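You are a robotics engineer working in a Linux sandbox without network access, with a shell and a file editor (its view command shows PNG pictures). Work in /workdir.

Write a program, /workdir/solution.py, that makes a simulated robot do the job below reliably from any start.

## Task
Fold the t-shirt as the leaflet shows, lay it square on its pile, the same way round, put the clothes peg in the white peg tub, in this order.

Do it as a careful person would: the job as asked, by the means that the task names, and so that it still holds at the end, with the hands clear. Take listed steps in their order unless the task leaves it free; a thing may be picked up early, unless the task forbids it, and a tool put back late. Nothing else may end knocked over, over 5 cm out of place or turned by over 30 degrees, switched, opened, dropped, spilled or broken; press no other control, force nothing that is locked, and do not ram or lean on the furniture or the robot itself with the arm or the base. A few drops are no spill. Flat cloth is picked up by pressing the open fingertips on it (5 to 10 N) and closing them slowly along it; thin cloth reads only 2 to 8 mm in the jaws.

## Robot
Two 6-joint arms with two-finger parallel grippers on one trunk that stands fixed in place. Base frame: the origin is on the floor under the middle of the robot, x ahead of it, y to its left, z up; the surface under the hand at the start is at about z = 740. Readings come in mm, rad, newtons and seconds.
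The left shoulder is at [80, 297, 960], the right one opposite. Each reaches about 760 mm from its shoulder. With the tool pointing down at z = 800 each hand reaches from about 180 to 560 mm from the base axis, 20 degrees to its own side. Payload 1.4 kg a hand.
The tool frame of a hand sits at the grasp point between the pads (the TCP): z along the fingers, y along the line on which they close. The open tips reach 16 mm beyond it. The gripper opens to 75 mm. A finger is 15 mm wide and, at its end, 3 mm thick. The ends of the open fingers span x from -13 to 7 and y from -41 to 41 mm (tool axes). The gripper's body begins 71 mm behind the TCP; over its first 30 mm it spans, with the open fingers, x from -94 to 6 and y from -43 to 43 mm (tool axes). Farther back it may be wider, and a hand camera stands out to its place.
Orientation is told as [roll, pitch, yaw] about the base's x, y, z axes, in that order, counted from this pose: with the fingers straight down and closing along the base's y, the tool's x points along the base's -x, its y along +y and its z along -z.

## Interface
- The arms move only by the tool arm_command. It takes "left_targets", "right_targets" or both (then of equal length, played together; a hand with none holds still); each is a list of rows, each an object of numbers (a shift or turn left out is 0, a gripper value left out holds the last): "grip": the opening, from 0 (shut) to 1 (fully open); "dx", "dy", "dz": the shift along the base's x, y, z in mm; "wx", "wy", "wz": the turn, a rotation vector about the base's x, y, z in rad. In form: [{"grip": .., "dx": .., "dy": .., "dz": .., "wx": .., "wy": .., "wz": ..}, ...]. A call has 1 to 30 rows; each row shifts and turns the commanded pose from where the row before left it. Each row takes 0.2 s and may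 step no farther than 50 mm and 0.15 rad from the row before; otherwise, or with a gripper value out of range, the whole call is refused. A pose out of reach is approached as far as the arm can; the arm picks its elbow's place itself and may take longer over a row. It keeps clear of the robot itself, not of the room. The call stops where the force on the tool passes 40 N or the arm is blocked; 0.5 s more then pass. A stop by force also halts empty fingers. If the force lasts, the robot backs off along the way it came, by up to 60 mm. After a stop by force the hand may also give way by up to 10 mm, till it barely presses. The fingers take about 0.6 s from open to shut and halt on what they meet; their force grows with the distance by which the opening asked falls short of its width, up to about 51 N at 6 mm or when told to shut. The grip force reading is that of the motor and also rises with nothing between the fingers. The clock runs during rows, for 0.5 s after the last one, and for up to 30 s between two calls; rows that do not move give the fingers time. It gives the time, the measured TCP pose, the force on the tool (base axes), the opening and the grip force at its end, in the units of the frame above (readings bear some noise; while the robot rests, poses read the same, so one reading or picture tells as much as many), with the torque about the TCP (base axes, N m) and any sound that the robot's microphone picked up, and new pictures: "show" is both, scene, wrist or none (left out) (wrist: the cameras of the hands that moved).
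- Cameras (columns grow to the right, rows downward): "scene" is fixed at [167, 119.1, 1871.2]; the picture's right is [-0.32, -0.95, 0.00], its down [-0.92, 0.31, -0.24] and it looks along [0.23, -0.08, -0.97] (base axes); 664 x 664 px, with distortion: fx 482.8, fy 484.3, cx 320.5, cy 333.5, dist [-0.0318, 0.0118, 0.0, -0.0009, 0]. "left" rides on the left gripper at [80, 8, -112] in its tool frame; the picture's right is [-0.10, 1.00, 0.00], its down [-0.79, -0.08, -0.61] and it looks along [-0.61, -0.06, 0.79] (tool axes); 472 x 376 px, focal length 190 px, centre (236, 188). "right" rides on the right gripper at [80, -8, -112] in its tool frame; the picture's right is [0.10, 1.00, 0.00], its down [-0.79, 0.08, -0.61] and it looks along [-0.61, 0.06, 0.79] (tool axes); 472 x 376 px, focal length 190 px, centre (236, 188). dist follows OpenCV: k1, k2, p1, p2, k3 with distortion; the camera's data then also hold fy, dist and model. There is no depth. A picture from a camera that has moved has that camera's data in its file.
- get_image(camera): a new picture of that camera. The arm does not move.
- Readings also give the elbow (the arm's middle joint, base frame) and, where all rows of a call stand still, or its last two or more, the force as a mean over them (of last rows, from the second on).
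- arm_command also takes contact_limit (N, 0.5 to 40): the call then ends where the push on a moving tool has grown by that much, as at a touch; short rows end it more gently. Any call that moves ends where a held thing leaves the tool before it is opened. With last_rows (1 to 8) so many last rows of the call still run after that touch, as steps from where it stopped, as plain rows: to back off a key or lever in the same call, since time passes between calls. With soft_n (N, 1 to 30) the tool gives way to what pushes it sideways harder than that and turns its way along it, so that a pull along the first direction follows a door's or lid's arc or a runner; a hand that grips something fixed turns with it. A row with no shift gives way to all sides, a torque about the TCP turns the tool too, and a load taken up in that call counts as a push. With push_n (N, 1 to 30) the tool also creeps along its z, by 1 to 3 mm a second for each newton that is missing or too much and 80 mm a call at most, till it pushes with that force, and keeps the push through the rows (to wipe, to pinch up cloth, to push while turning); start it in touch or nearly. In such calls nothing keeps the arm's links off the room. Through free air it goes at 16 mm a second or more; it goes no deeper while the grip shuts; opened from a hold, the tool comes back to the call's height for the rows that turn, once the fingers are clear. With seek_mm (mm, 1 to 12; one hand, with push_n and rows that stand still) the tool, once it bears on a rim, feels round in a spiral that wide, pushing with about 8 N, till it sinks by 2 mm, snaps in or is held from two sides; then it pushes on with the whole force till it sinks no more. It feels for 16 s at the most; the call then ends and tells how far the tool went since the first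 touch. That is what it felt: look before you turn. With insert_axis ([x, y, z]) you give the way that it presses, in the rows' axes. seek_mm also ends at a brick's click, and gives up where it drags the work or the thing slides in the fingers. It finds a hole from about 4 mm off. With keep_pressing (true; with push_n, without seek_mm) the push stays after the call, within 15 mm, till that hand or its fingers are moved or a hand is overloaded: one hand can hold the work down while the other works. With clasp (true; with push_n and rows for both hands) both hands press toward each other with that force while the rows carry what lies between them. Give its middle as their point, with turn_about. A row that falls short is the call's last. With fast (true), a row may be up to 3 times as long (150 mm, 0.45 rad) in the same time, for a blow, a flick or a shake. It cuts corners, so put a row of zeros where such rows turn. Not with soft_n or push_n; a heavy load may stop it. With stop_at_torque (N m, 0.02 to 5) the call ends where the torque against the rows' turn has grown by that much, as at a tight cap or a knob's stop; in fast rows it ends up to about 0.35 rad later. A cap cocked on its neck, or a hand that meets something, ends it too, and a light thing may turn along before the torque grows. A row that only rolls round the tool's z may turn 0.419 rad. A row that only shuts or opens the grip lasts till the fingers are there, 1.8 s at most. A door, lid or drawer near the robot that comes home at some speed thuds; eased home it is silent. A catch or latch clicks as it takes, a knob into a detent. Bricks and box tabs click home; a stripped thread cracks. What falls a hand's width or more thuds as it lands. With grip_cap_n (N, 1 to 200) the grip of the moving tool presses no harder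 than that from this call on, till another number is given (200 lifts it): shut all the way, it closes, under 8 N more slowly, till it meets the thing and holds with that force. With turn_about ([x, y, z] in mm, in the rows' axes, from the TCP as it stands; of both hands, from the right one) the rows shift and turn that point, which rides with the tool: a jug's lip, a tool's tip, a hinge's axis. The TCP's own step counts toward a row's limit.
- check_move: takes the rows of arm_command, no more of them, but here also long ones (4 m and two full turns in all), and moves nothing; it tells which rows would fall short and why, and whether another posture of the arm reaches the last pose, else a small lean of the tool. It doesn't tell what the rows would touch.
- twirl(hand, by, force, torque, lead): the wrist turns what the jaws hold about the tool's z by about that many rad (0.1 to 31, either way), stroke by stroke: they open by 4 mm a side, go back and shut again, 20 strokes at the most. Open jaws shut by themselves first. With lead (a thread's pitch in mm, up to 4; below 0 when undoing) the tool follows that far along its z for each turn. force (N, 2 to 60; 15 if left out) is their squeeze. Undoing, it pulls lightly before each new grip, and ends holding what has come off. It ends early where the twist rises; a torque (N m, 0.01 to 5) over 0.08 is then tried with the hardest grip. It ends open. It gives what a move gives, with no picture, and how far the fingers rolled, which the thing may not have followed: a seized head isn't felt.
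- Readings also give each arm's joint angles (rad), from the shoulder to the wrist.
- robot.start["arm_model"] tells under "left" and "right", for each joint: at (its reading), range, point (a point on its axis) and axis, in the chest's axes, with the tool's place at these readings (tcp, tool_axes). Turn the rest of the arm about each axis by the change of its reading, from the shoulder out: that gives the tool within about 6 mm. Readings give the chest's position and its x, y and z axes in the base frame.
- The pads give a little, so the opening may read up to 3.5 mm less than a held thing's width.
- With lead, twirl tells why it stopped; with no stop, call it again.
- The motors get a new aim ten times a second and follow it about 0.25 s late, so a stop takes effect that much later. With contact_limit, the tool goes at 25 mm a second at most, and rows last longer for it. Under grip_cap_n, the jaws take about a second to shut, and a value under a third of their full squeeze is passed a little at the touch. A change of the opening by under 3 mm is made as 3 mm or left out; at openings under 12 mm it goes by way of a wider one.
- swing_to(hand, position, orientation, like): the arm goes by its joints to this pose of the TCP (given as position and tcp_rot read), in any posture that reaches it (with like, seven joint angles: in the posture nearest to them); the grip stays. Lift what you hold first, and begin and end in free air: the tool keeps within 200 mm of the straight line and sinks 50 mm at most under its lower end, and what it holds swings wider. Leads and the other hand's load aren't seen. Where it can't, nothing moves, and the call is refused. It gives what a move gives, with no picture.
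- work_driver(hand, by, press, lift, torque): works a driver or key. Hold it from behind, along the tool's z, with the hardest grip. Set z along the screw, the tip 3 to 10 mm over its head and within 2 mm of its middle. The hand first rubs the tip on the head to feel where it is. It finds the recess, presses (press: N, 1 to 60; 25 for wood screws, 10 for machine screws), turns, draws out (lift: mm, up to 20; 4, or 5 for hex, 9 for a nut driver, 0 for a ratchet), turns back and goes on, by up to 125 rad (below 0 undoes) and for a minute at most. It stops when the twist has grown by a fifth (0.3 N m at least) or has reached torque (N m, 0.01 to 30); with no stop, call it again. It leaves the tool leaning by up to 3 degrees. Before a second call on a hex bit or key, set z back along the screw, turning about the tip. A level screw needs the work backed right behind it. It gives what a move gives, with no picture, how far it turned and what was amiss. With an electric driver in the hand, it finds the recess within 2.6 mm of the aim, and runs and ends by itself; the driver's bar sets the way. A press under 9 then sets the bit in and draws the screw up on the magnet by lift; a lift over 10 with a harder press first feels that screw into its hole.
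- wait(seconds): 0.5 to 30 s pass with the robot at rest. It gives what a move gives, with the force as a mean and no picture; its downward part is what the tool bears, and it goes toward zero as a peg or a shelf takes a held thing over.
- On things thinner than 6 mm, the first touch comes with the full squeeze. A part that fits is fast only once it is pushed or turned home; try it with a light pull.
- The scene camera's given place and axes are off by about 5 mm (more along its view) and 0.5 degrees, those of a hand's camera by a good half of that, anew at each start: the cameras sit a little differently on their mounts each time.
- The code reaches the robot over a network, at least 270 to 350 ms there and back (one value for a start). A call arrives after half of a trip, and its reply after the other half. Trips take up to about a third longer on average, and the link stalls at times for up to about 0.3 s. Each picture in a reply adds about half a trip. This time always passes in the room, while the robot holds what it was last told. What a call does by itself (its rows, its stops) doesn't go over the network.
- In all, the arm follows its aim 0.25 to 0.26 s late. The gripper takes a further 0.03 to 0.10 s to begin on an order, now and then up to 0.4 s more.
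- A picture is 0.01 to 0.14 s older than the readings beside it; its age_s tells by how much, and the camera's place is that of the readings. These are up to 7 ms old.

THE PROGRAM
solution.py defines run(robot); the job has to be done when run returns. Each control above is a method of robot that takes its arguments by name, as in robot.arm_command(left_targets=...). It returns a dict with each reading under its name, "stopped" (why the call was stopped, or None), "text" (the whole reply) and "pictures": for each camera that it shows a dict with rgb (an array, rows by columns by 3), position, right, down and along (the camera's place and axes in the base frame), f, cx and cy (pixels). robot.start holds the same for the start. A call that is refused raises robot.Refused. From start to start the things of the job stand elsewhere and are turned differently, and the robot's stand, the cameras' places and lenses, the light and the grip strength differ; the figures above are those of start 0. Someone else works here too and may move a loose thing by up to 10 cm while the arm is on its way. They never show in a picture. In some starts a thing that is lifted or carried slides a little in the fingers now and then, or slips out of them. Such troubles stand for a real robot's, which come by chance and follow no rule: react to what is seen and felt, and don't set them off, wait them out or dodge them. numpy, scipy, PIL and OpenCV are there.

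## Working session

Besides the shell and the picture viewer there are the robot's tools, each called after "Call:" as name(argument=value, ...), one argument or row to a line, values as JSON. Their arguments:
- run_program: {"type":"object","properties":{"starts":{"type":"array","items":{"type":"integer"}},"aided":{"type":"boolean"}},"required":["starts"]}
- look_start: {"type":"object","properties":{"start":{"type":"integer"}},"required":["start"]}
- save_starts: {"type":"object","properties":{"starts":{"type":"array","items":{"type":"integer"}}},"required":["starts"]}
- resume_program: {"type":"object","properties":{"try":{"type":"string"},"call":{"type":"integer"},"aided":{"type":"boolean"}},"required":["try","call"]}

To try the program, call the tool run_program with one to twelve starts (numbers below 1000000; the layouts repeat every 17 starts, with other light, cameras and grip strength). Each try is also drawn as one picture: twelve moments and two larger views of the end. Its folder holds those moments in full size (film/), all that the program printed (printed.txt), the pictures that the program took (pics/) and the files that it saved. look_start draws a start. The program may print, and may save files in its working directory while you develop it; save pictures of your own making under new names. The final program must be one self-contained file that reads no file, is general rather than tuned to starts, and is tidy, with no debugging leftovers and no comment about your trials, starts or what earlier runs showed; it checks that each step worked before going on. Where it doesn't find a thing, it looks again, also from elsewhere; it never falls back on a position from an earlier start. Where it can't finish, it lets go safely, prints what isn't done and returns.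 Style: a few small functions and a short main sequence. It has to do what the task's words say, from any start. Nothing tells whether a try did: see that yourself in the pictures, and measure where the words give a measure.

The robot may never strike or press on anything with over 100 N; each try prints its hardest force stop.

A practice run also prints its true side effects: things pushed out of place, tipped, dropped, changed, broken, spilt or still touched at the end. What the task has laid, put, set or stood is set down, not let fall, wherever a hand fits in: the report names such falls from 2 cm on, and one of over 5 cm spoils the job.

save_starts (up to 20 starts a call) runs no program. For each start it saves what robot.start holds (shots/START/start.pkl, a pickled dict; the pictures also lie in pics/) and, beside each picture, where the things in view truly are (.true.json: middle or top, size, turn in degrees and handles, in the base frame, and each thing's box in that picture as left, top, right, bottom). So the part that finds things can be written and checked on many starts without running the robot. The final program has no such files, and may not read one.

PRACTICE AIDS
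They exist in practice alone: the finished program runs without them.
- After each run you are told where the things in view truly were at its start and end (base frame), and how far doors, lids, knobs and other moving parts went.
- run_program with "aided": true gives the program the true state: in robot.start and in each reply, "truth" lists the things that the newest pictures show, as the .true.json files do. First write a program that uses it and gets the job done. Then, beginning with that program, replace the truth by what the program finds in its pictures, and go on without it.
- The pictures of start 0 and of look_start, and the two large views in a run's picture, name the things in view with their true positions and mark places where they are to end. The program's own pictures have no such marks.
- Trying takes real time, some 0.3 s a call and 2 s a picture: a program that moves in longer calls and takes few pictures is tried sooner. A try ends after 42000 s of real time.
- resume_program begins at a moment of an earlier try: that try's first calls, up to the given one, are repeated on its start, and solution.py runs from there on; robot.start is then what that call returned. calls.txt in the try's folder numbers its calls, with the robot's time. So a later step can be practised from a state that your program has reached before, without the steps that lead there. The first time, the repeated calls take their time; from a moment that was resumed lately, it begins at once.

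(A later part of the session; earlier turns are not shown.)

View /workdir/v/a.png

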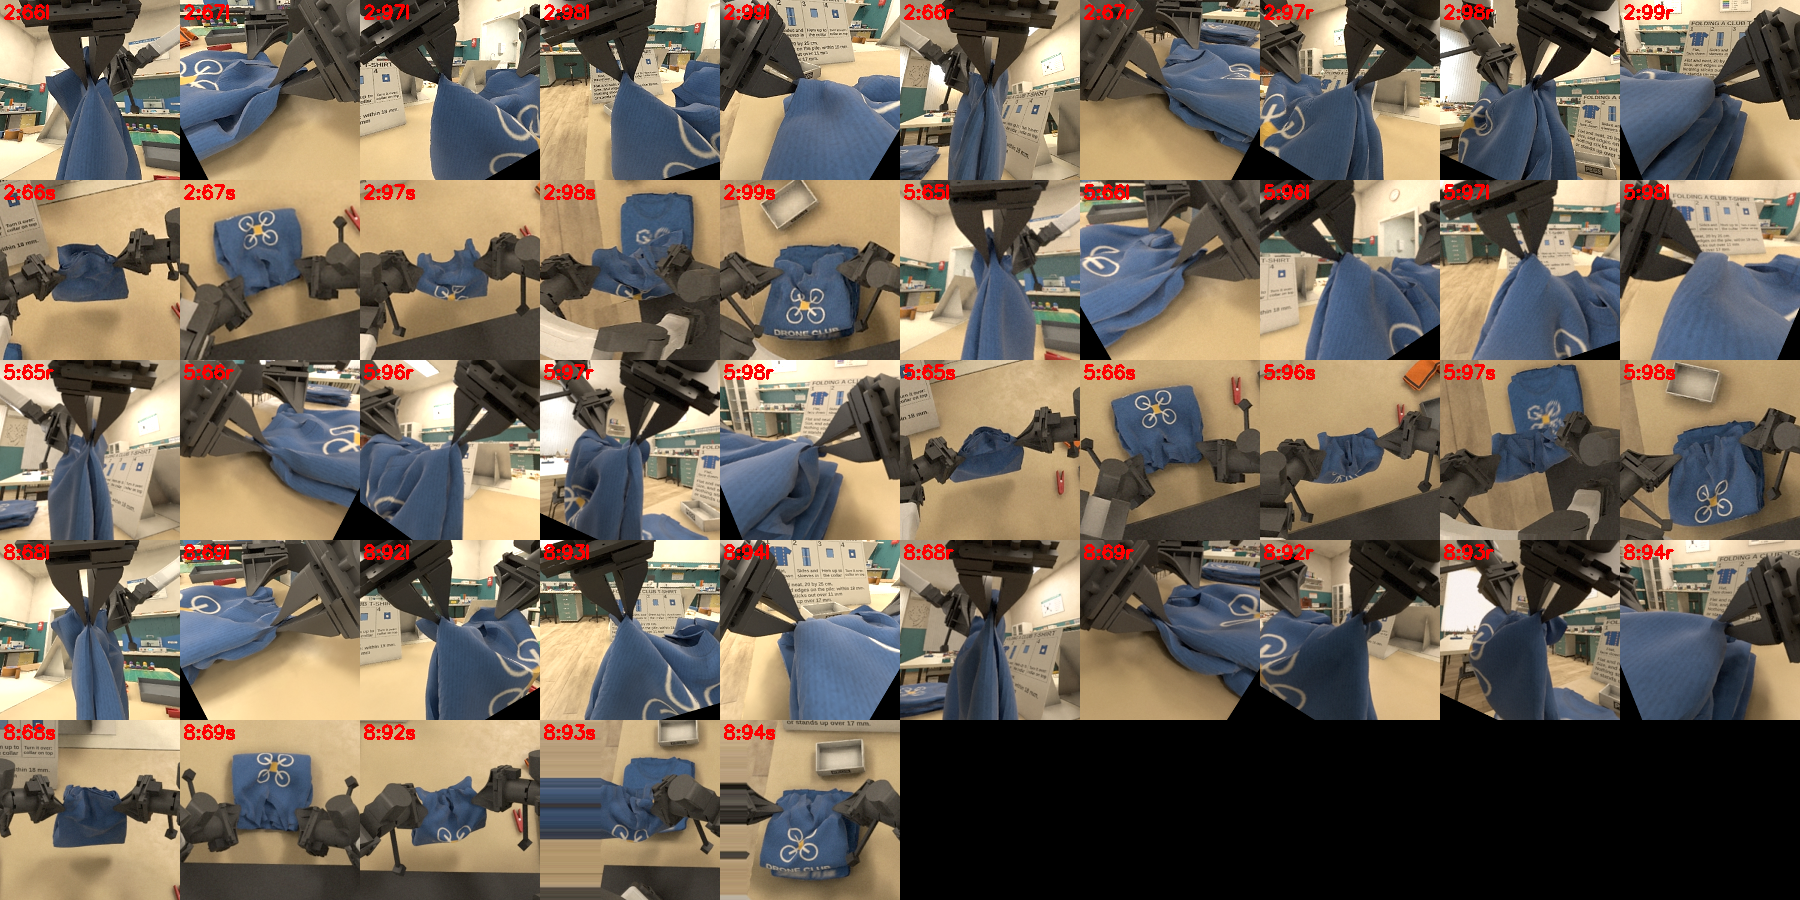

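```bash
cd /workdir; ls; ls dev src; wc -l src/*.py dev/lib4.py dev/x4.py dev/harness.py; cat src/a_core.py
```

```text
dev
pics
runs
shots
solution.py
src
start0
v
dev:
air.py
air2.py
build.py
cal.pkl
dr.sh
dry.py
e1.py
e2.py
fit0.py
fit1.py
fit2.py
fit3.py
fit4.py
fit5.py
flt.awk
fr2.py
fric.py
harness.py
k5.py
k6.py
kin.py
lg.py
lib0.py
lib4.py
moved.py
ov.py
ov2.py
pv.py
seq.py
sheet.py
sq.py
st.py
t.py
tcal.py
tr.py
util.py
wp.py
x1.py
x2.py
x3.py
x4.py

src:
a_core.py
b_cloth.py
  416 src/a_core.py
  124 src/b_cloth.py
  144 dev/lib4.py
   74 dev/x4.py
   37 dev/harness.py
  795 total
"""Fold the t-shirt as the leaflet shows, lay it on its pile, put the clothes peg in its tub.

Lengths are in mm, in the base frame.  A place on the flat shirt is (u, v): u from the hem toward
the collar, v from the middle toward the robot's left.
"""
from collections import namedtuple

import cv2
import numpy as np
from scipy.spatial import cKDTree
from scipy.spatial.transform import Rotation

TABLE = 740.0
CLOTH = TABLE + 2
UP = np.array([0.0, 0.0, 1.0])

HALF_SHIRT = np.array([(0, 0), (0, 182), (293, 183), (277, 219), (376, 281), (386, 271), (444, 174),
                       (454, 153), (482, 79), (489, 66), (499, 57), (490, 45), (484, 29), (481, 0)], float)
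SHIRT = np.r_[HALF_SHIRT, HALF_SHIRT[-2::-1] * [1, -1]]

JOINTS = [0, 1, 3, 4, 5, 6]
# How far each joint trails its order, going backward and going forward.
LAG = np.radians([[-0.4, -1.4, -0.85, -0.8, -0.75, -0.85], [0.4, 1.25, 0.6, 0.75, 0.7, 0.8]])
STIFFNESS = np.array([80.0, 80, 80, 40, 10, 10])           # N m per rad
# Spread of what the readings get wrong: joint angles, arm base, tool, camera mount.
ARM_SPREAD = np.r_[np.radians([0.6, 1, 1.5, 3, 1.5, 2.5]), [12] * 3, [5] * 3, [0.006] * 3]
SCENE_SPREAD = np.r_[[8] * 3, [0.01] * 3]

Goal = namedtuple('Goal', 'tip axes grip push', defaults=(None, None, None, 0.0))


class Trouble(Exception):
    """A step that did not work and could not be put right."""


# ---------------------------------------------------------------- geometry

def turn(vector):
    return Rotation.from_rotvec(vector).as_matrix()


def turn_between(axes, wanted):
    return Rotation.from_matrix(wanted @ axes.T).as_rotvec()


def hand_axes(heading, tilt, roll=0.0):
    """Tool axes for a heading about z and a tilt of the fingers toward that heading, in degrees."""
    return Rotation.from_euler('ZYX', [heading, -tilt, roll], degrees=True).as_matrix() * [-1, 1, -1]


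def unit(degrees):
    return np.array([np.cos(np.radians(degrees)), np.sin(np.radians(degrees))])


def bearing(vector):
    return np.degrees(np.arctan2(vector[1], vector[0]))


def at(place, height):
    return np.array([place[0], place[1], height], float)


class Frame:
    """A place and a heading on the table."""

    def __init__(self, origin, heading):
        self.origin, self.heading = np.array(origin[:2], float), heading
        self.axes = np.array([unit(heading), unit(heading + 90)])

    def world(self, local):
        return self.origin + np.asarray(local, float) @ self.axes

    def local(self, world):
        return (np.asarray(world, float)[..., :2] - self.origin) @ self.axes.T


# ---------------------------------------------------------------- arms

class Arm:
    """Kinematics of one arm, with its reading errors and joint friction made up for."""

    def __init__(self, name, start):
        model, chest = start['arm_model'][name], np.array(start['chest position'])
        self.name, self.side = name, 1 if name == 'left' else -1
        self.zero = np.array(model['at'])[JOINTS]
        self.low, self.high = np.array(model['range'])[JOINTS].T + [[0.07], [-0.07]]
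        self.low[[2, 4]], self.high[[2, 4]] = (0.5, 0.35), (2.9, 2.8)
        self.points = np.array(model['point'])[JOINTS] + chest
        self.hinges = np.array(model['axis'])[JOINTS]
        self.hinges /= np.linalg.norm(self.hinges, axis=1)[:, None]
        self.tcp = np.array(model['tcp']) + chest
        self.tool = Rotation.from_matrix(np.array(model['tool_axes']).T).as_matrix()
        self.base = self.points[0, :2]
        self.error = np.zeros(len(ARM_SPREAD))
        self.grip = 1.0
        self.read(start)
        self.restart(False)

    def chain(self, q):
        """The TCP and tool axes as they would be read, and each joint's point and axis."""
        axes, shift, points, hinges = np.eye(3), np.zeros(3), [], []
        for point, hinge, step in zip(self.points, self.hinges, turn(self.hinges * (q - self.zero)[:, None])):
            points.append(axes @ point + shift)
            hinges.append(axes @ hinge)
            shift, axes = shift + axes @ (point - step @ point), axes @ step
        return axes @ self.tcp + shift, axes @ self.tool, np.array(points), np.array(hinges)

    def true_pose(self, q):
        """Where the lowest point between the fingertips truly is, the tool axes, and their Jacobian."""
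        tcp, axes, points, hinges = self.chain(q + self.error[:6])
        tip = tcp + axes @ (self.error[9:12] + [-3 - 7 * np.tanh(6 * axes[2, 0]), 0, 16])
        return tip + self.error[6:9], axes, np.r_[np.cross(hinges, tip - points).T, hinges.T]

    def solve(self, tip, axes, q):
        """Joint angles near q for a true pose, and by how much they miss it."""
        weight = np.array([1, 1, 1, 25, 25, 25.0])
        for _ in range(25):
            now, now_axes, jacobian = self.true_pose(q)
            miss, jacobian = weight * np.r_[tip - now, turn_between(now_axes, axes)], weight[:, None] * jacobian
            for _ in range(3):
                step = np.linalg.solve(jacobian.T @ jacobian + 30 * np.eye(6), jacobian.T @ miss)
                jacobian[:, ((q <= self.low) & (step < 0)) | ((q >= self.high) & (step > 0))] = 0
            if np.abs(step).max() < 3e-4:
                break
            q = np.clip(q + step / max(1, np.abs(step).max() / 0.4), self.low, self.high)
        return q, np.linalg.norm(miss)

    def posture(self, tip, axes):
        """Joint angles for a true pose, wherever the arm is now, and by how much they miss it."""
        q = np.array([-self.side * np.radians(bearing(tip[:2] - self.base)), 0.8, 1.3, 0.9, 1.57, 0])
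        q, _ = self.solve(tip, hand_axes(bearing(tip[:2] - self.base), 20), q)
        first = self.true_pose(q)[1]
        q, _ = self.solve(tip, Rotation.align_vectors([axes[:, 2]], [first[:, 2]])[0].as_matrix() @ first, q)
        return self.solve(tip, axes, q)

    def reaches(self, tip, axes, bend=0.8):
        """Whether the arm takes that pose with its elbow still well bent."""
        q, miss = self.posture(tip, axes)
        return miss < 0.25 and q[2] > bend

    def tilt_for(self, tips, heading, least=0, most=45, roll=0.0):
        """The smallest tilt with which the arm reaches all these places."""
        return next((tilt for tilt in np.arange(least, most, 4)
                     if all(self.reaches(tip, hand_axes(heading, tilt, roll)) for tip in tips)), most)

    def read(self, reply):
        self.q = np.array(reply[self.name + '_joint angles'])[JOINTS]
        self.width = reply[self.name + '_gripper_width']
        self.squeeze = reply[self.name + '_gripper_force']
        self.tip, self.axes, _ = self.true_pose(self.q)

    def lead(self):
        return self.lag.mean(0) + self.slack * (self.lag[1] - self.lag[0]) / 2

    def restart(self, leading):
        """Go on from the measured pose, which the order either leads as usual or has been set to."""
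        self.lag, self.slack = LAG, self.slack if leading else np.zeros(6)
        self.order, self.aim = self.q + leading * self.lead(), self.q
        self.goal = Goal(self.tip, self.axes, self.grip)

    def next_order(self, goal):
        """The joint order that brings the tool to the goal and presses it down with the goal's push."""
        q, _ = self.solve(goal.tip, goal.axes, self.aim)
        if goal.push:
            q = q - self.true_pose(q)[2][2] * goal.push / 1000 / STIFFNESS
        self.slack = np.clip(self.slack + (q - self.aim) / 0.003, -1, 1)
        self.aim, self.goal = q, goal
        return q + self.lead()

    def learn(self):
        """At rest in free air, what is left between aim and reading goes into the next order."""
        left, edge = self.aim - self.q, np.abs(self.slack) > 0.99
        share = np.where(np.array([[-1], [1]]) * self.slack > 0, 1.0, 0.5)
        self.lag = np.clip(self.lag + edge * share * left, LAG - 0.03, LAG + 0.03)
        self.lag[1] = np.maximum(self.lag[1], self.lag[0] + 0.004)
        self.slack = np.clip(2 * (self.order - self.q - self.lag.mean(0)) / (self.lag[1] - self.lag[0]), -1, 1)
        self.aim = self.q

    def fits_rows(self, orders):
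        poses = [self.chain(q)[:2] for q in orders]
        return all(np.linalg.norm(b[0] - a[0]) < 49 and np.linalg.norm(turn_between(a[1], b[1])) < 0.148
                   for a, b in zip(poses, poses[1:]))

    def miss(self):
        return np.linalg.norm(self.tip - self.goal.tip)


def between(first, last, share):
    """The goal part of the way between two goals."""
    return Goal(first.tip + share * (last.tip - first.tip), turn(share * turn_between(first.axes, last.axes)) @ first.axes,
                first.grip + share * (last.grip - first.grip), first.push + share * (last.push - first.push))


def filled(goal, before):
    return Goal(*(old if new is None else new for new, old in zip(goal, before)))


class Body:
    """Both arms and the cameras."""

    def __init__(self, robot):
        self.robot = robot
        self.left, self.right = self.arms = Arm('left', robot.start), Arm('right', robot.start)
        self.scene_error = np.zeros(6)
        self.reply = robot.start

    def plan(self, ways, step):
        """Joint orders and grips for each arm, in steps that one row can take."""
        orders = {arm: [(arm.order, arm.grip)] for arm in ways}
        for goals in zip(*ways.values()):
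            legs = {arm: (arm.goal, filled(goal, arm.goal)) for arm, goal in zip(ways, goals)}
            count = max(max(np.linalg.norm(b.tip - a.tip), 320 * np.linalg.norm(turn_between(a.axes, b.axes)))
                        for a, b in legs.values()) / step
            for share in np.linspace(0, 1, max(1, int(np.ceil(count))) + 1)[1:]:
                ends = {arm: arm.next_order(between(*leg, share)) for arm, leg in legs.items()}
                parts = next(parts for parts in range(1, 200) if all(
                    arm.fits_rows(np.linspace(orders[arm][-1][0], end, parts + 1)) for arm, end in ends.items()))
                for arm, end in ends.items():
                    orders[arm] += [(q, arm.goal.grip) for q in np.linspace(orders[arm][-1][0], end, parts + 1)[1:]]
        return orders

    def move(self, ways, step=36.0, show='none', settle=False, **options):
        """Lead the arms through their goals together; tells whether they went all the way."""
        orders = self.plan({arm: way + [Goal()] * 2 * settle for arm, way in ways.items()}, step)
        total = len(next(iter(orders.values()))) - 1
        for first in range(0, total, 30):
            rows = {arm.name + '_targets': rows_for(arm, orders[arm][first:first + 31]) for arm in ways}
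            self.reply = self.robot.arm_command(**rows, show=show if first + 30 >= total else 'none', **options)
            for arm in self.arms:
                arm.read(self.reply)
            for arm in ways:
                arm.order, arm.grip = orders[arm][min(first + 30, total)]
            if self.reply['stopped'] or 'out of reach' in self.reply['text']:
                for arm in ways:
                    arm.restart(not self.reply['stopped'])
                return False
        for arm in ways if settle else ():
            arm.learn()
        return True

    def travel(self, goals, clear=TABLE + 130, **options):
        """Lift the hands clear of the table, then swing them to their goals by the joints."""
        lifted = {arm: at(arm.goal.tip, max(arm.goal.tip[2], clear)) for arm in goals}
        ends = {arm: np.array([arm.solve(lifted[arm], arm.goal.axes, arm.aim)[0], arm.posture(goal.tip, goal.axes)[0]])
                for arm, goal in goals.items()}
        count = 1 + int(max(np.abs(last - first).max() for first, last in ends.values()) / 0.5)
        ways = {}
        for arm, goal in goals.items():
            poses = [arm.true_pose(q) for q in np.linspace(*ends[arm], count + 1)[1:-1]]
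            ways[arm] = [Goal(lifted[arm])] + [Goal(at(tip, max(tip[2], clear)), axes) for tip, axes, _ in poses] + [goal]
        return self.move(ways, step=44, **options)

    def views(self):
        """The newest pictures."""
        arms = {arm.name: arm for arm in self.arms}
        return [View(self, picture, arms.get(name)) for name, picture in self.reply['pictures'].items()]


def rows_for(arm, orders):
    poses = [arm.chain(q)[:2] for q, _ in orders]
    names = 'dx', 'dy', 'dz', 'wx', 'wy', 'wz', 'grip'
    return [dict(zip(names, map(float, [*(b[0] - a[0]), *turn_between(a[1], b[1]), np.clip(grip, 0, 1)])))
            for a, b, (_, grip) in zip(poses, poses[1:], orders[1:])]


# ---------------------------------------------------------------- pictures

class View:
    """One picture, with the place of its camera corrected by the present calibration."""

    def __init__(self, body, picture, arm):
        self.body, self.arm, self.q = body, arm, None if arm is None else arm.q
        self.rgb = cv2.GaussianBlur(np.asarray(picture['rgb'], np.float32), (0, 0), 0.7)
        self.lens = np.array([[picture['f'], 0, picture['cx']], [0, picture.get('fy', picture['f']), picture['cy']], [0, 0, 1.0]])
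        self.distortion = np.array(picture.get('dist', np.zeros(5)), float)
        self.told = np.array(picture['position'], float), np.array([picture[k] for k in ('right', 'down', 'along')], float).T
        self.locate()

    def locate(self):
        """Set the camera's place and axes, and how they would move with each calibration value."""
        place, axes = self.told
        if self.arm is None:
            error = self.body.scene_error
            self.place, self.axes, self.moves = place + error[:3], turn(error[3:]) @ axes, np.eye(6)
            return
        error = self.arm.error
        told_tcp, told_tool = self.arm.chain(self.q)[:2]
        tcp, tool, points, hinges = self.arm.chain(self.q + error[:6])
        place = tcp + tool @ (error[9:12] + told_tool.T @ (place - told_tcp))
        self.place, self.axes = place + error[6:9], tool @ turn(error[12:]) @ told_tool.T @ axes
        none = np.zeros((3, 3))
        self.moves = np.block([[np.cross(hinges, place - points).T, np.eye(3), tool, none], [hinges.T, none, none, tool]])

    def rays(self, pixels):
        flat = cv2.undistortPoints(np.asarray(pixels, float).reshape(-1, 1, 2), self.lens, self.distortion).reshape(-1, 2)
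        return np.c_[flat, np.ones(len(flat))] @ self.axes.T

    def ground(self, pixels, height):
        """Where the pixels lie if they are at that height."""
        rays = self.rays(pixels)
        return (self.place + rays * ((height - self.place[2]) / np.minimum(rays[:, 2:], -0.05)))[:, :2]

    def pixels(self, places):
        x, y, z = np.moveaxis((places - self.place) @ self.axes, -1, 0)
        x, y = x / np.maximum(z, 1e-3), y / np.maximum(z, 1e-3)
        k1, k2, p1, p2, k3 = self.distortion
        r2 = np.minimum(x * x + y * y, 4)
        swell = 1 + r2 * (k1 + r2 * (k2 + r2 * k3))
        x, y = x * swell + 2 * p1 * x * y + p2 * (r2 + 2 * x * x), y * swell + p1 * (r2 + 2 * y * y) + 2 * p2 * x * y
        found = np.stack([self.lens[0, 0] * x + self.lens[0, 2], self.lens[1, 1] * y + self.lens[1, 2]], -1)
        return np.where((z > 1)[..., None], np.clip(found, -99, 9999), -99)

    def sample(self, image, places):
        """An image of this camera, read at a grid of places."""
        return cv2.remap(image.astype(np.float32), self.pixels(places).astype(np.float32), None, cv2.INTER_LINEAR)

    def blue(self):
        red, _, blue = np.moveaxis(self.rgb, -1, 0)
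        return blue > 1.25 * red + 8

    def wood(self):
        red, green, blue = np.moveaxis(self.rgb, -1, 0)
        return (red > 1.2 * blue) & (green > 1.05 * blue) & (red > 58) & (green > 0.68 * red)

    def outline(self):
        """Pixels where blue cloth borders on the table, and for each a pixel just beyond the border."""
        warmth, near = self.rgb[..., 0] - self.rgb[..., 2], np.ones((5, 5), np.uint8)
        level = warmth - (cv2.dilate(warmth, near) + cv2.erode(warmth, near)) / 2
        border = (cv2.dilate(self.blue().astype(np.uint8), near) & cv2.dilate(self.wood().astype(np.uint8), near)) > 0
        border[:3] = border[-3:] = border[:, :3] = border[:, -3:] = False
        found = []
        for step in (1, 0), (0, 1):
            beside = np.roll(level, (-step[1], -step[0]), (0, 1))
            rows, columns = np.nonzero(border & (level * beside < 0))
            share = level[rows, columns] / (level - beside)[rows, columns]
            found.append(np.c_[columns, rows] + share[:, None] * step)
        found = np.vstack(found)
        slopes = np.stack(np.gradient(cv2.GaussianBlur(warmth, (0, 0), 1.2))[::-1], -1)[tuple(found.round().astype(int).T[::-1])]
        return found, found + slopes / (np.linalg.norm(slopes, axis=1, keepdims=True) + 1e-6)

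    def on_ground(self, pixels, beyond, height):
        """Outline pixels as places at that height, with their outward normals."""
        places = self.ground(pixels, height)
        along = self.ground(pixels + (beyond - pixels) @ [[0, 1], [-1, 0]], height) - places
        normals = along @ [[0, 1], [-1, 0]]
        return places, normals / (np.linalg.norm(normals, axis=1, keepdims=True) + 1e-9)


def grid(xs, ys, height):
    return np.stack(np.meshgrid(xs, ys, [float(height)], indexing='ij'), -1)[:, :, 0]


def border_points(polygon):
    """Points every mm along a polygon that runs clockwise, with their outward normals."""
    points, normals = [], []
    for a, b in zip(polygon, polygon[1:]):
        count = int(np.linalg.norm(b - a))
        points.append(np.linspace(a, b, count, endpoint=False))
        normals.append(np.tile(unit(bearing(b - a) + 90), (count, 1)))
    return np.vstack(points), np.vstack(normals)


def spot(views, polygon, headings, xs, ys, height=CLOTH):
    """Roughly where a blue shape lies: the frame in which it covers most blue and least table, and its score."""
    reach = 5 * int(np.abs(polygon).max() / 4)
    xs, ys = np.arange(xs[0] - reach, xs[1] + reach, 5.0), np.arange(ys[0] - reach, ys[1] + reach, 5.0)
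    votes = sum((2 if view.arm is None else 1) * view.sample(1.0 * view.blue() - view.wood(), grid(xs, ys, height))
                for view in views)
    best = []
    for heading in headings:
        shape = np.zeros((2 * reach // 5,) * 2, np.uint8)
        cv2.fillPoly(shape, [(Frame((reach, reach), heading).world(polygon)[:, ::-1] / 5).round().astype(np.int32)], 1)
        score = cv2.matchTemplate(votes, shape.astype(np.float32), cv2.TM_CCORR) / shape.sum()
        row, column = np.unravel_index(score.argmax(), score.shape)
        best.append((score.max(), xs[row] + reach, ys[column] + reach, heading))
    score, x, y, heading = max(best)
    return Frame((x, y), heading), score


def calibrate(body, views, shirt, reaches):
    """Fit the arms' and cameras' errors and the shirt's place, so that all pictures show its outline there."""
    points, normals = border_points(SHIRT)
    outlines = [[part[::max(1, len(part) // 600)] for part in view.outline()] for view in views]
    slots = {body.left: slice(3, 18), body.right: slice(18, 33), None: slice(33, 39)}
    spread = np.r_[100, 100, 0.2, ARM_SPREAD, ARM_SPREAD, SCENE_SPREAD]
    for reach in reaches:
        tree = cKDTree(np.c_[points, 3 * reach * normals])
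        values = np.r_[0, 0, 0, body.left.error, body.right.error, body.scene_error]
        matrix, vector, matched = np.diag(spread ** -2), -values / spread ** 2, []
        for view, (pixels, beyond) in zip(views, outlines):
            view.locate()
            if not len(pixels):
                matched.append(0)
                continue
            places, facing = view.on_ground(pixels, beyond, CLOTH)
            far, nearest = tree.query(np.c_[shirt.local(places), 3 * reach * facing @ shirt.axes.T])
            normal, lever = normals[nearest] @ shirt.axes, points[nearest] @ shirt.axes
            sight = np.c_[places, np.full(len(places), CLOTH)] - view.place
            pull = np.c_[normal, -(normal * sight[:, :2]).sum(1) / sight[:, 2]]
            rows = np.zeros((len(places), len(values)))
            rows[:, :3] = -np.c_[normal, lever[:, 0] * normal[:, 1] - lever[:, 1] * normal[:, 0]]
            rows[:, slots[view.arm]] = np.c_[pull, np.cross(sight, pull)] @ view.moves
            blur = np.linalg.norm(sight, axis=1) * np.linalg.norm(pull, axis=1) / view.lens[0, 0]
            weight = (1 + (far / reach) ** 2) ** -2 / (4 * blur ** 2 + reach ** 2)
            matrix += rows.T @ (rows * weight[:, None])
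            vector -= rows.T @ (weight * ((places - shirt.origin - lever) * normal).sum(1))
            matched.append(int((far < 4).sum()))
        values += np.linalg.solve(matrix, vector)
        shirt = Frame(shirt.origin + values[:2], shirt.heading + np.degrees(values[2]))
        body.left.error, body.right.error, body.scene_error = (values[slot] for slot in slots.values())
    for view in views:
        view.locate()
    for arm in body.arms:
        arm.tip, arm.axes, _ = arm.true_pose(arm.q)
        arm.goal = Goal(arm.tip, arm.axes, arm.grip)
    return shirt, matched
```

```bash
cd /workdir; cat src/b_cloth.py
```

```text
# ---------------------------------------------------------------- looking

def rest_goal(arm):
    return Goal(np.array([250.0, arm.side * 470, 1000]), hand_axes(arm.side * 25, 0), 1.0)


def look(body, spots):
    """Pictures from the hands' cameras.  spots gives each hand a place for its tips, a heading and the least tilt."""
    body.travel({arm: Goal(tip, hand_axes(heading, arm.tilt_for([tip], heading, tilt)), 1.0)
                 for arm, (tip, heading, tilt) in spots.items()}, show='wrist', settle=True)
    return body.views()


def look_at(body, frame, u, v=135, height=210, tilt=-8, heading=0):
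    """Pictures from both hands, held on either side of a frame's middle line."""
    return look(body, {arm: (at(frame.world((u, arm.side * v)), TABLE + height), arm.side * heading, tilt) for arm in body.arms})


def survey(body):
    """Find the flat shirt and calibrate both arms on its outline."""
    views = body.views()
    shirt, score = spot(views, SHIRT, (0, -8, 8), (110, 350), (-330, 330))
    if score < 0.4:
        raise Trouble('the flat t-shirt was not found')
    shirt, _ = calibrate(body, views, shirt, [40, 30, 25, 20, 15, 10, 7, 5, 3])
    for place in (225, 160, 210, 10, -10), (160, 190, 160, 15, -60), (100, 180, 150, -25, 0), (280, 220, 200, -5, 20), (350, 150, 140, 30, -10):
        views += look_at(body, shirt, *place)
        shirt, matched = calibrate(body, views, shirt, [15, 10, 6, 4, 3, 2, 2])
    return shirt, matched


def outline_of(views, thickness=0.0, level=CLOTH):
    """Places on the outline of cloth that thick with their outward normals, from steep enough lines of sight."""
    places, normals = [np.zeros((0, 2))], [np.zeros((0, 2))]
    for view in views:
        pixels, beyond = view.outline()
        if len(pixels):
            found, facing = view.on_ground(pixels, beyond, level + thickness / 4)
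            sight = (found - view.place[:2]) / (view.place[2] - level)
            hidden = thickness * np.maximum((sight * facing).sum(1), 0)
            keep = (np.linalg.norm(sight, axis=1) < 1.7) & (hidden < 10)
            places.append((found - facing * hidden[:, None])[keep])
            normals.append(facing[keep])
    return np.vstack(places), np.vstack(normals)


def refit(frame, polygon, outline, reaches=(35, 25, 18, 12, 8, 5, 3, 3)):
    """Shift and turn a frame till the polygon lies on the outline; also the share of it that was seen."""
    (points, normals), (places, facing) = border_points(polygon), outline
    if not len(places):
        return frame, 0.0
    middle = points.mean(0)
    for reach in reaches:
        tree = cKDTree(np.c_[places, 3 * reach * facing])
        lever, normal, pivot = (points - middle) @ frame.axes, normals @ frame.axes, frame.world(middle)
        far, nearest = tree.query(np.c_[pivot + lever, 3 * reach * normal])
        rows = np.c_[normal, lever[:, 0] * normal[:, 1] - lever[:, 1] * normal[:, 0]]
        weighted = rows.T * (1 + (far / reach) ** 2) ** -2
        change = np.linalg.solve(weighted @ rows + np.diag([1, 1, 3e4]), weighted @ ((places[nearest] - pivot - lever) * normal).sum(1))
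        heading = frame.heading + np.degrees(change[2])
        frame = Frame(Frame(pivot + change[:2], heading).world(-middle), heading)
    return frame, np.mean(cKDTree(places).query(frame.world(points))[0] < 5)


def fit_box(frame, size, outline):
    """The rectangle, near the given one, along which the outline runs: its frame in the middle, its size, and how well it was seen."""
    size = np.array(size, float)
    for reach in 70, 45, 30, 20, 14, 14:
        places, facing = frame.local(outline[0]), outline[1] @ frame.axes.T
        sides, slopes, seen = np.outer(size / 2, [-1, 1]), [], []
        for axis, end in (0, 0), (0, 1), (1, 0), (1, 1):
            along, across = places[:, 1 - axis], places[:, axis]
            near = (facing[:, axis] * (2 * end - 1) > 0.75) & (np.abs(across - sides[axis, end]) < reach)
            bands = np.linspace(-0.44, 0.44, 9) * size[1 - axis]
            marks = np.array([((a + b) / 2, np.median(across[inside])) for a, b in zip(bands, bands[1:])
                              if (inside := near & (along > a) & (along < b)).sum() > 3]).reshape(-1, 2)
            seen.append(len(marks) / 8)
            if len(marks) > 1:
                sides[axis, end] = np.median(marks[:, 1])
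                slopes += [((2 * axis - 1) * (b[1] - a[1]) / (b[0] - a[0])) for i, a in enumerate(marks) for b in marks[i + 1:] if b[0] - a[0] > 70]
        frame = Frame(frame.world(sides.mean(1)), frame.heading + (np.degrees(np.median(slopes)) if slopes else 0))
        size = sides[:, 1] - sides[:, 0]
    return frame, size, min(seen)


# ---------------------------------------------------------------- handling cloth

def hover(body, aims, level):
    """Bring each hand to its goal from above, correcting on the way, till it is a finger's breadth over the level."""
    body.travel({arm: Goal(at(aim.tip, level + 100), aim.axes, aim.grip) for arm, aim in aims.items()}, level + 100)
    for height in 45, 32, 24, 18:
        body.move({arm: [Goal(at(aim.tip, level + height + lead)) for lead in (18, 9, 0)[height < 40:]]
                   for arm, aim in aims.items()}, step=20, settle=True)
        if height < 40 and all(arm.miss() < 2.5 for arm in aims):
            break


def pinch(body, edges, bite, level=CLOTH, push=7.0, margin=4.0, show='none'):
    """Pinch up cloth across its edge.  edges gives each hand a place on the edge, the way out from there, and its axes."""
    opening = bite + margin
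    aims = {arm: Goal(at(place + (margin - opening / 2) * out, level), axes, opening / 75) for arm, (place, out, axes) in edges.items()}
    hover(body, aims, level)
    shares = np.linspace(0, 1, 1 + int(opening // 5))[1:]
    body.move({arm: [aim, Goal(push=push / 2), Goal(push=push), Goal(push=push)]
               + [Goal(aim.tip - at(edges[arm][1], 0) * share * opening / 2, None, aim.grip * (1 - share), push) for share in shares]
               + [Goal(push=push)] * 2 for arm, aim in aims.items()}, step=13, show=show)


def arch(arm, end, axes, peak, count=10):
    """Goals that carry what the hand holds over to the end, like a page."""
    first, last = Goal(arm.goal.tip, arm.goal.axes, 0.0), Goal(end, axes, 0.0)
    goals = [between(first, last, share) for share in np.linspace(0, 1, count + 1)[1:]]
    rises = [peak * min(1, 2.4 * share, 2.4 * (1 - share)) for share in np.linspace(0, 1, count + 1)[1:]]
    return [Goal(first.tip + 8 * UP)] + [Goal(goal.tip + (rise + 6 * (rise > 0)) * UP, goal.axes) for goal, rise in zip(goals, rises)]


def let_go(body, ways, rake=25.0, opening=30.0, rise=12.0):
    """Open the fingers and draw each hand along its way and up, which unrolls the pinched edge."""
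    steps = ((0, 0, 0), (opening / 4, 0, 0.5), (opening / 2, 1, 1), (opening / 2, 1, 1),
             ((opening + rake) / 2, rise / 3, 1), (opening / 2 + rake, rise, 1), (opening / 2 + rake, 80, 1))
    body.move({arm: [Goal(arm.goal.tip + at(ahead * way, up), None, share * opening / 75) for ahead, up, share in steps]
               for arm, way in ways.items()})
```

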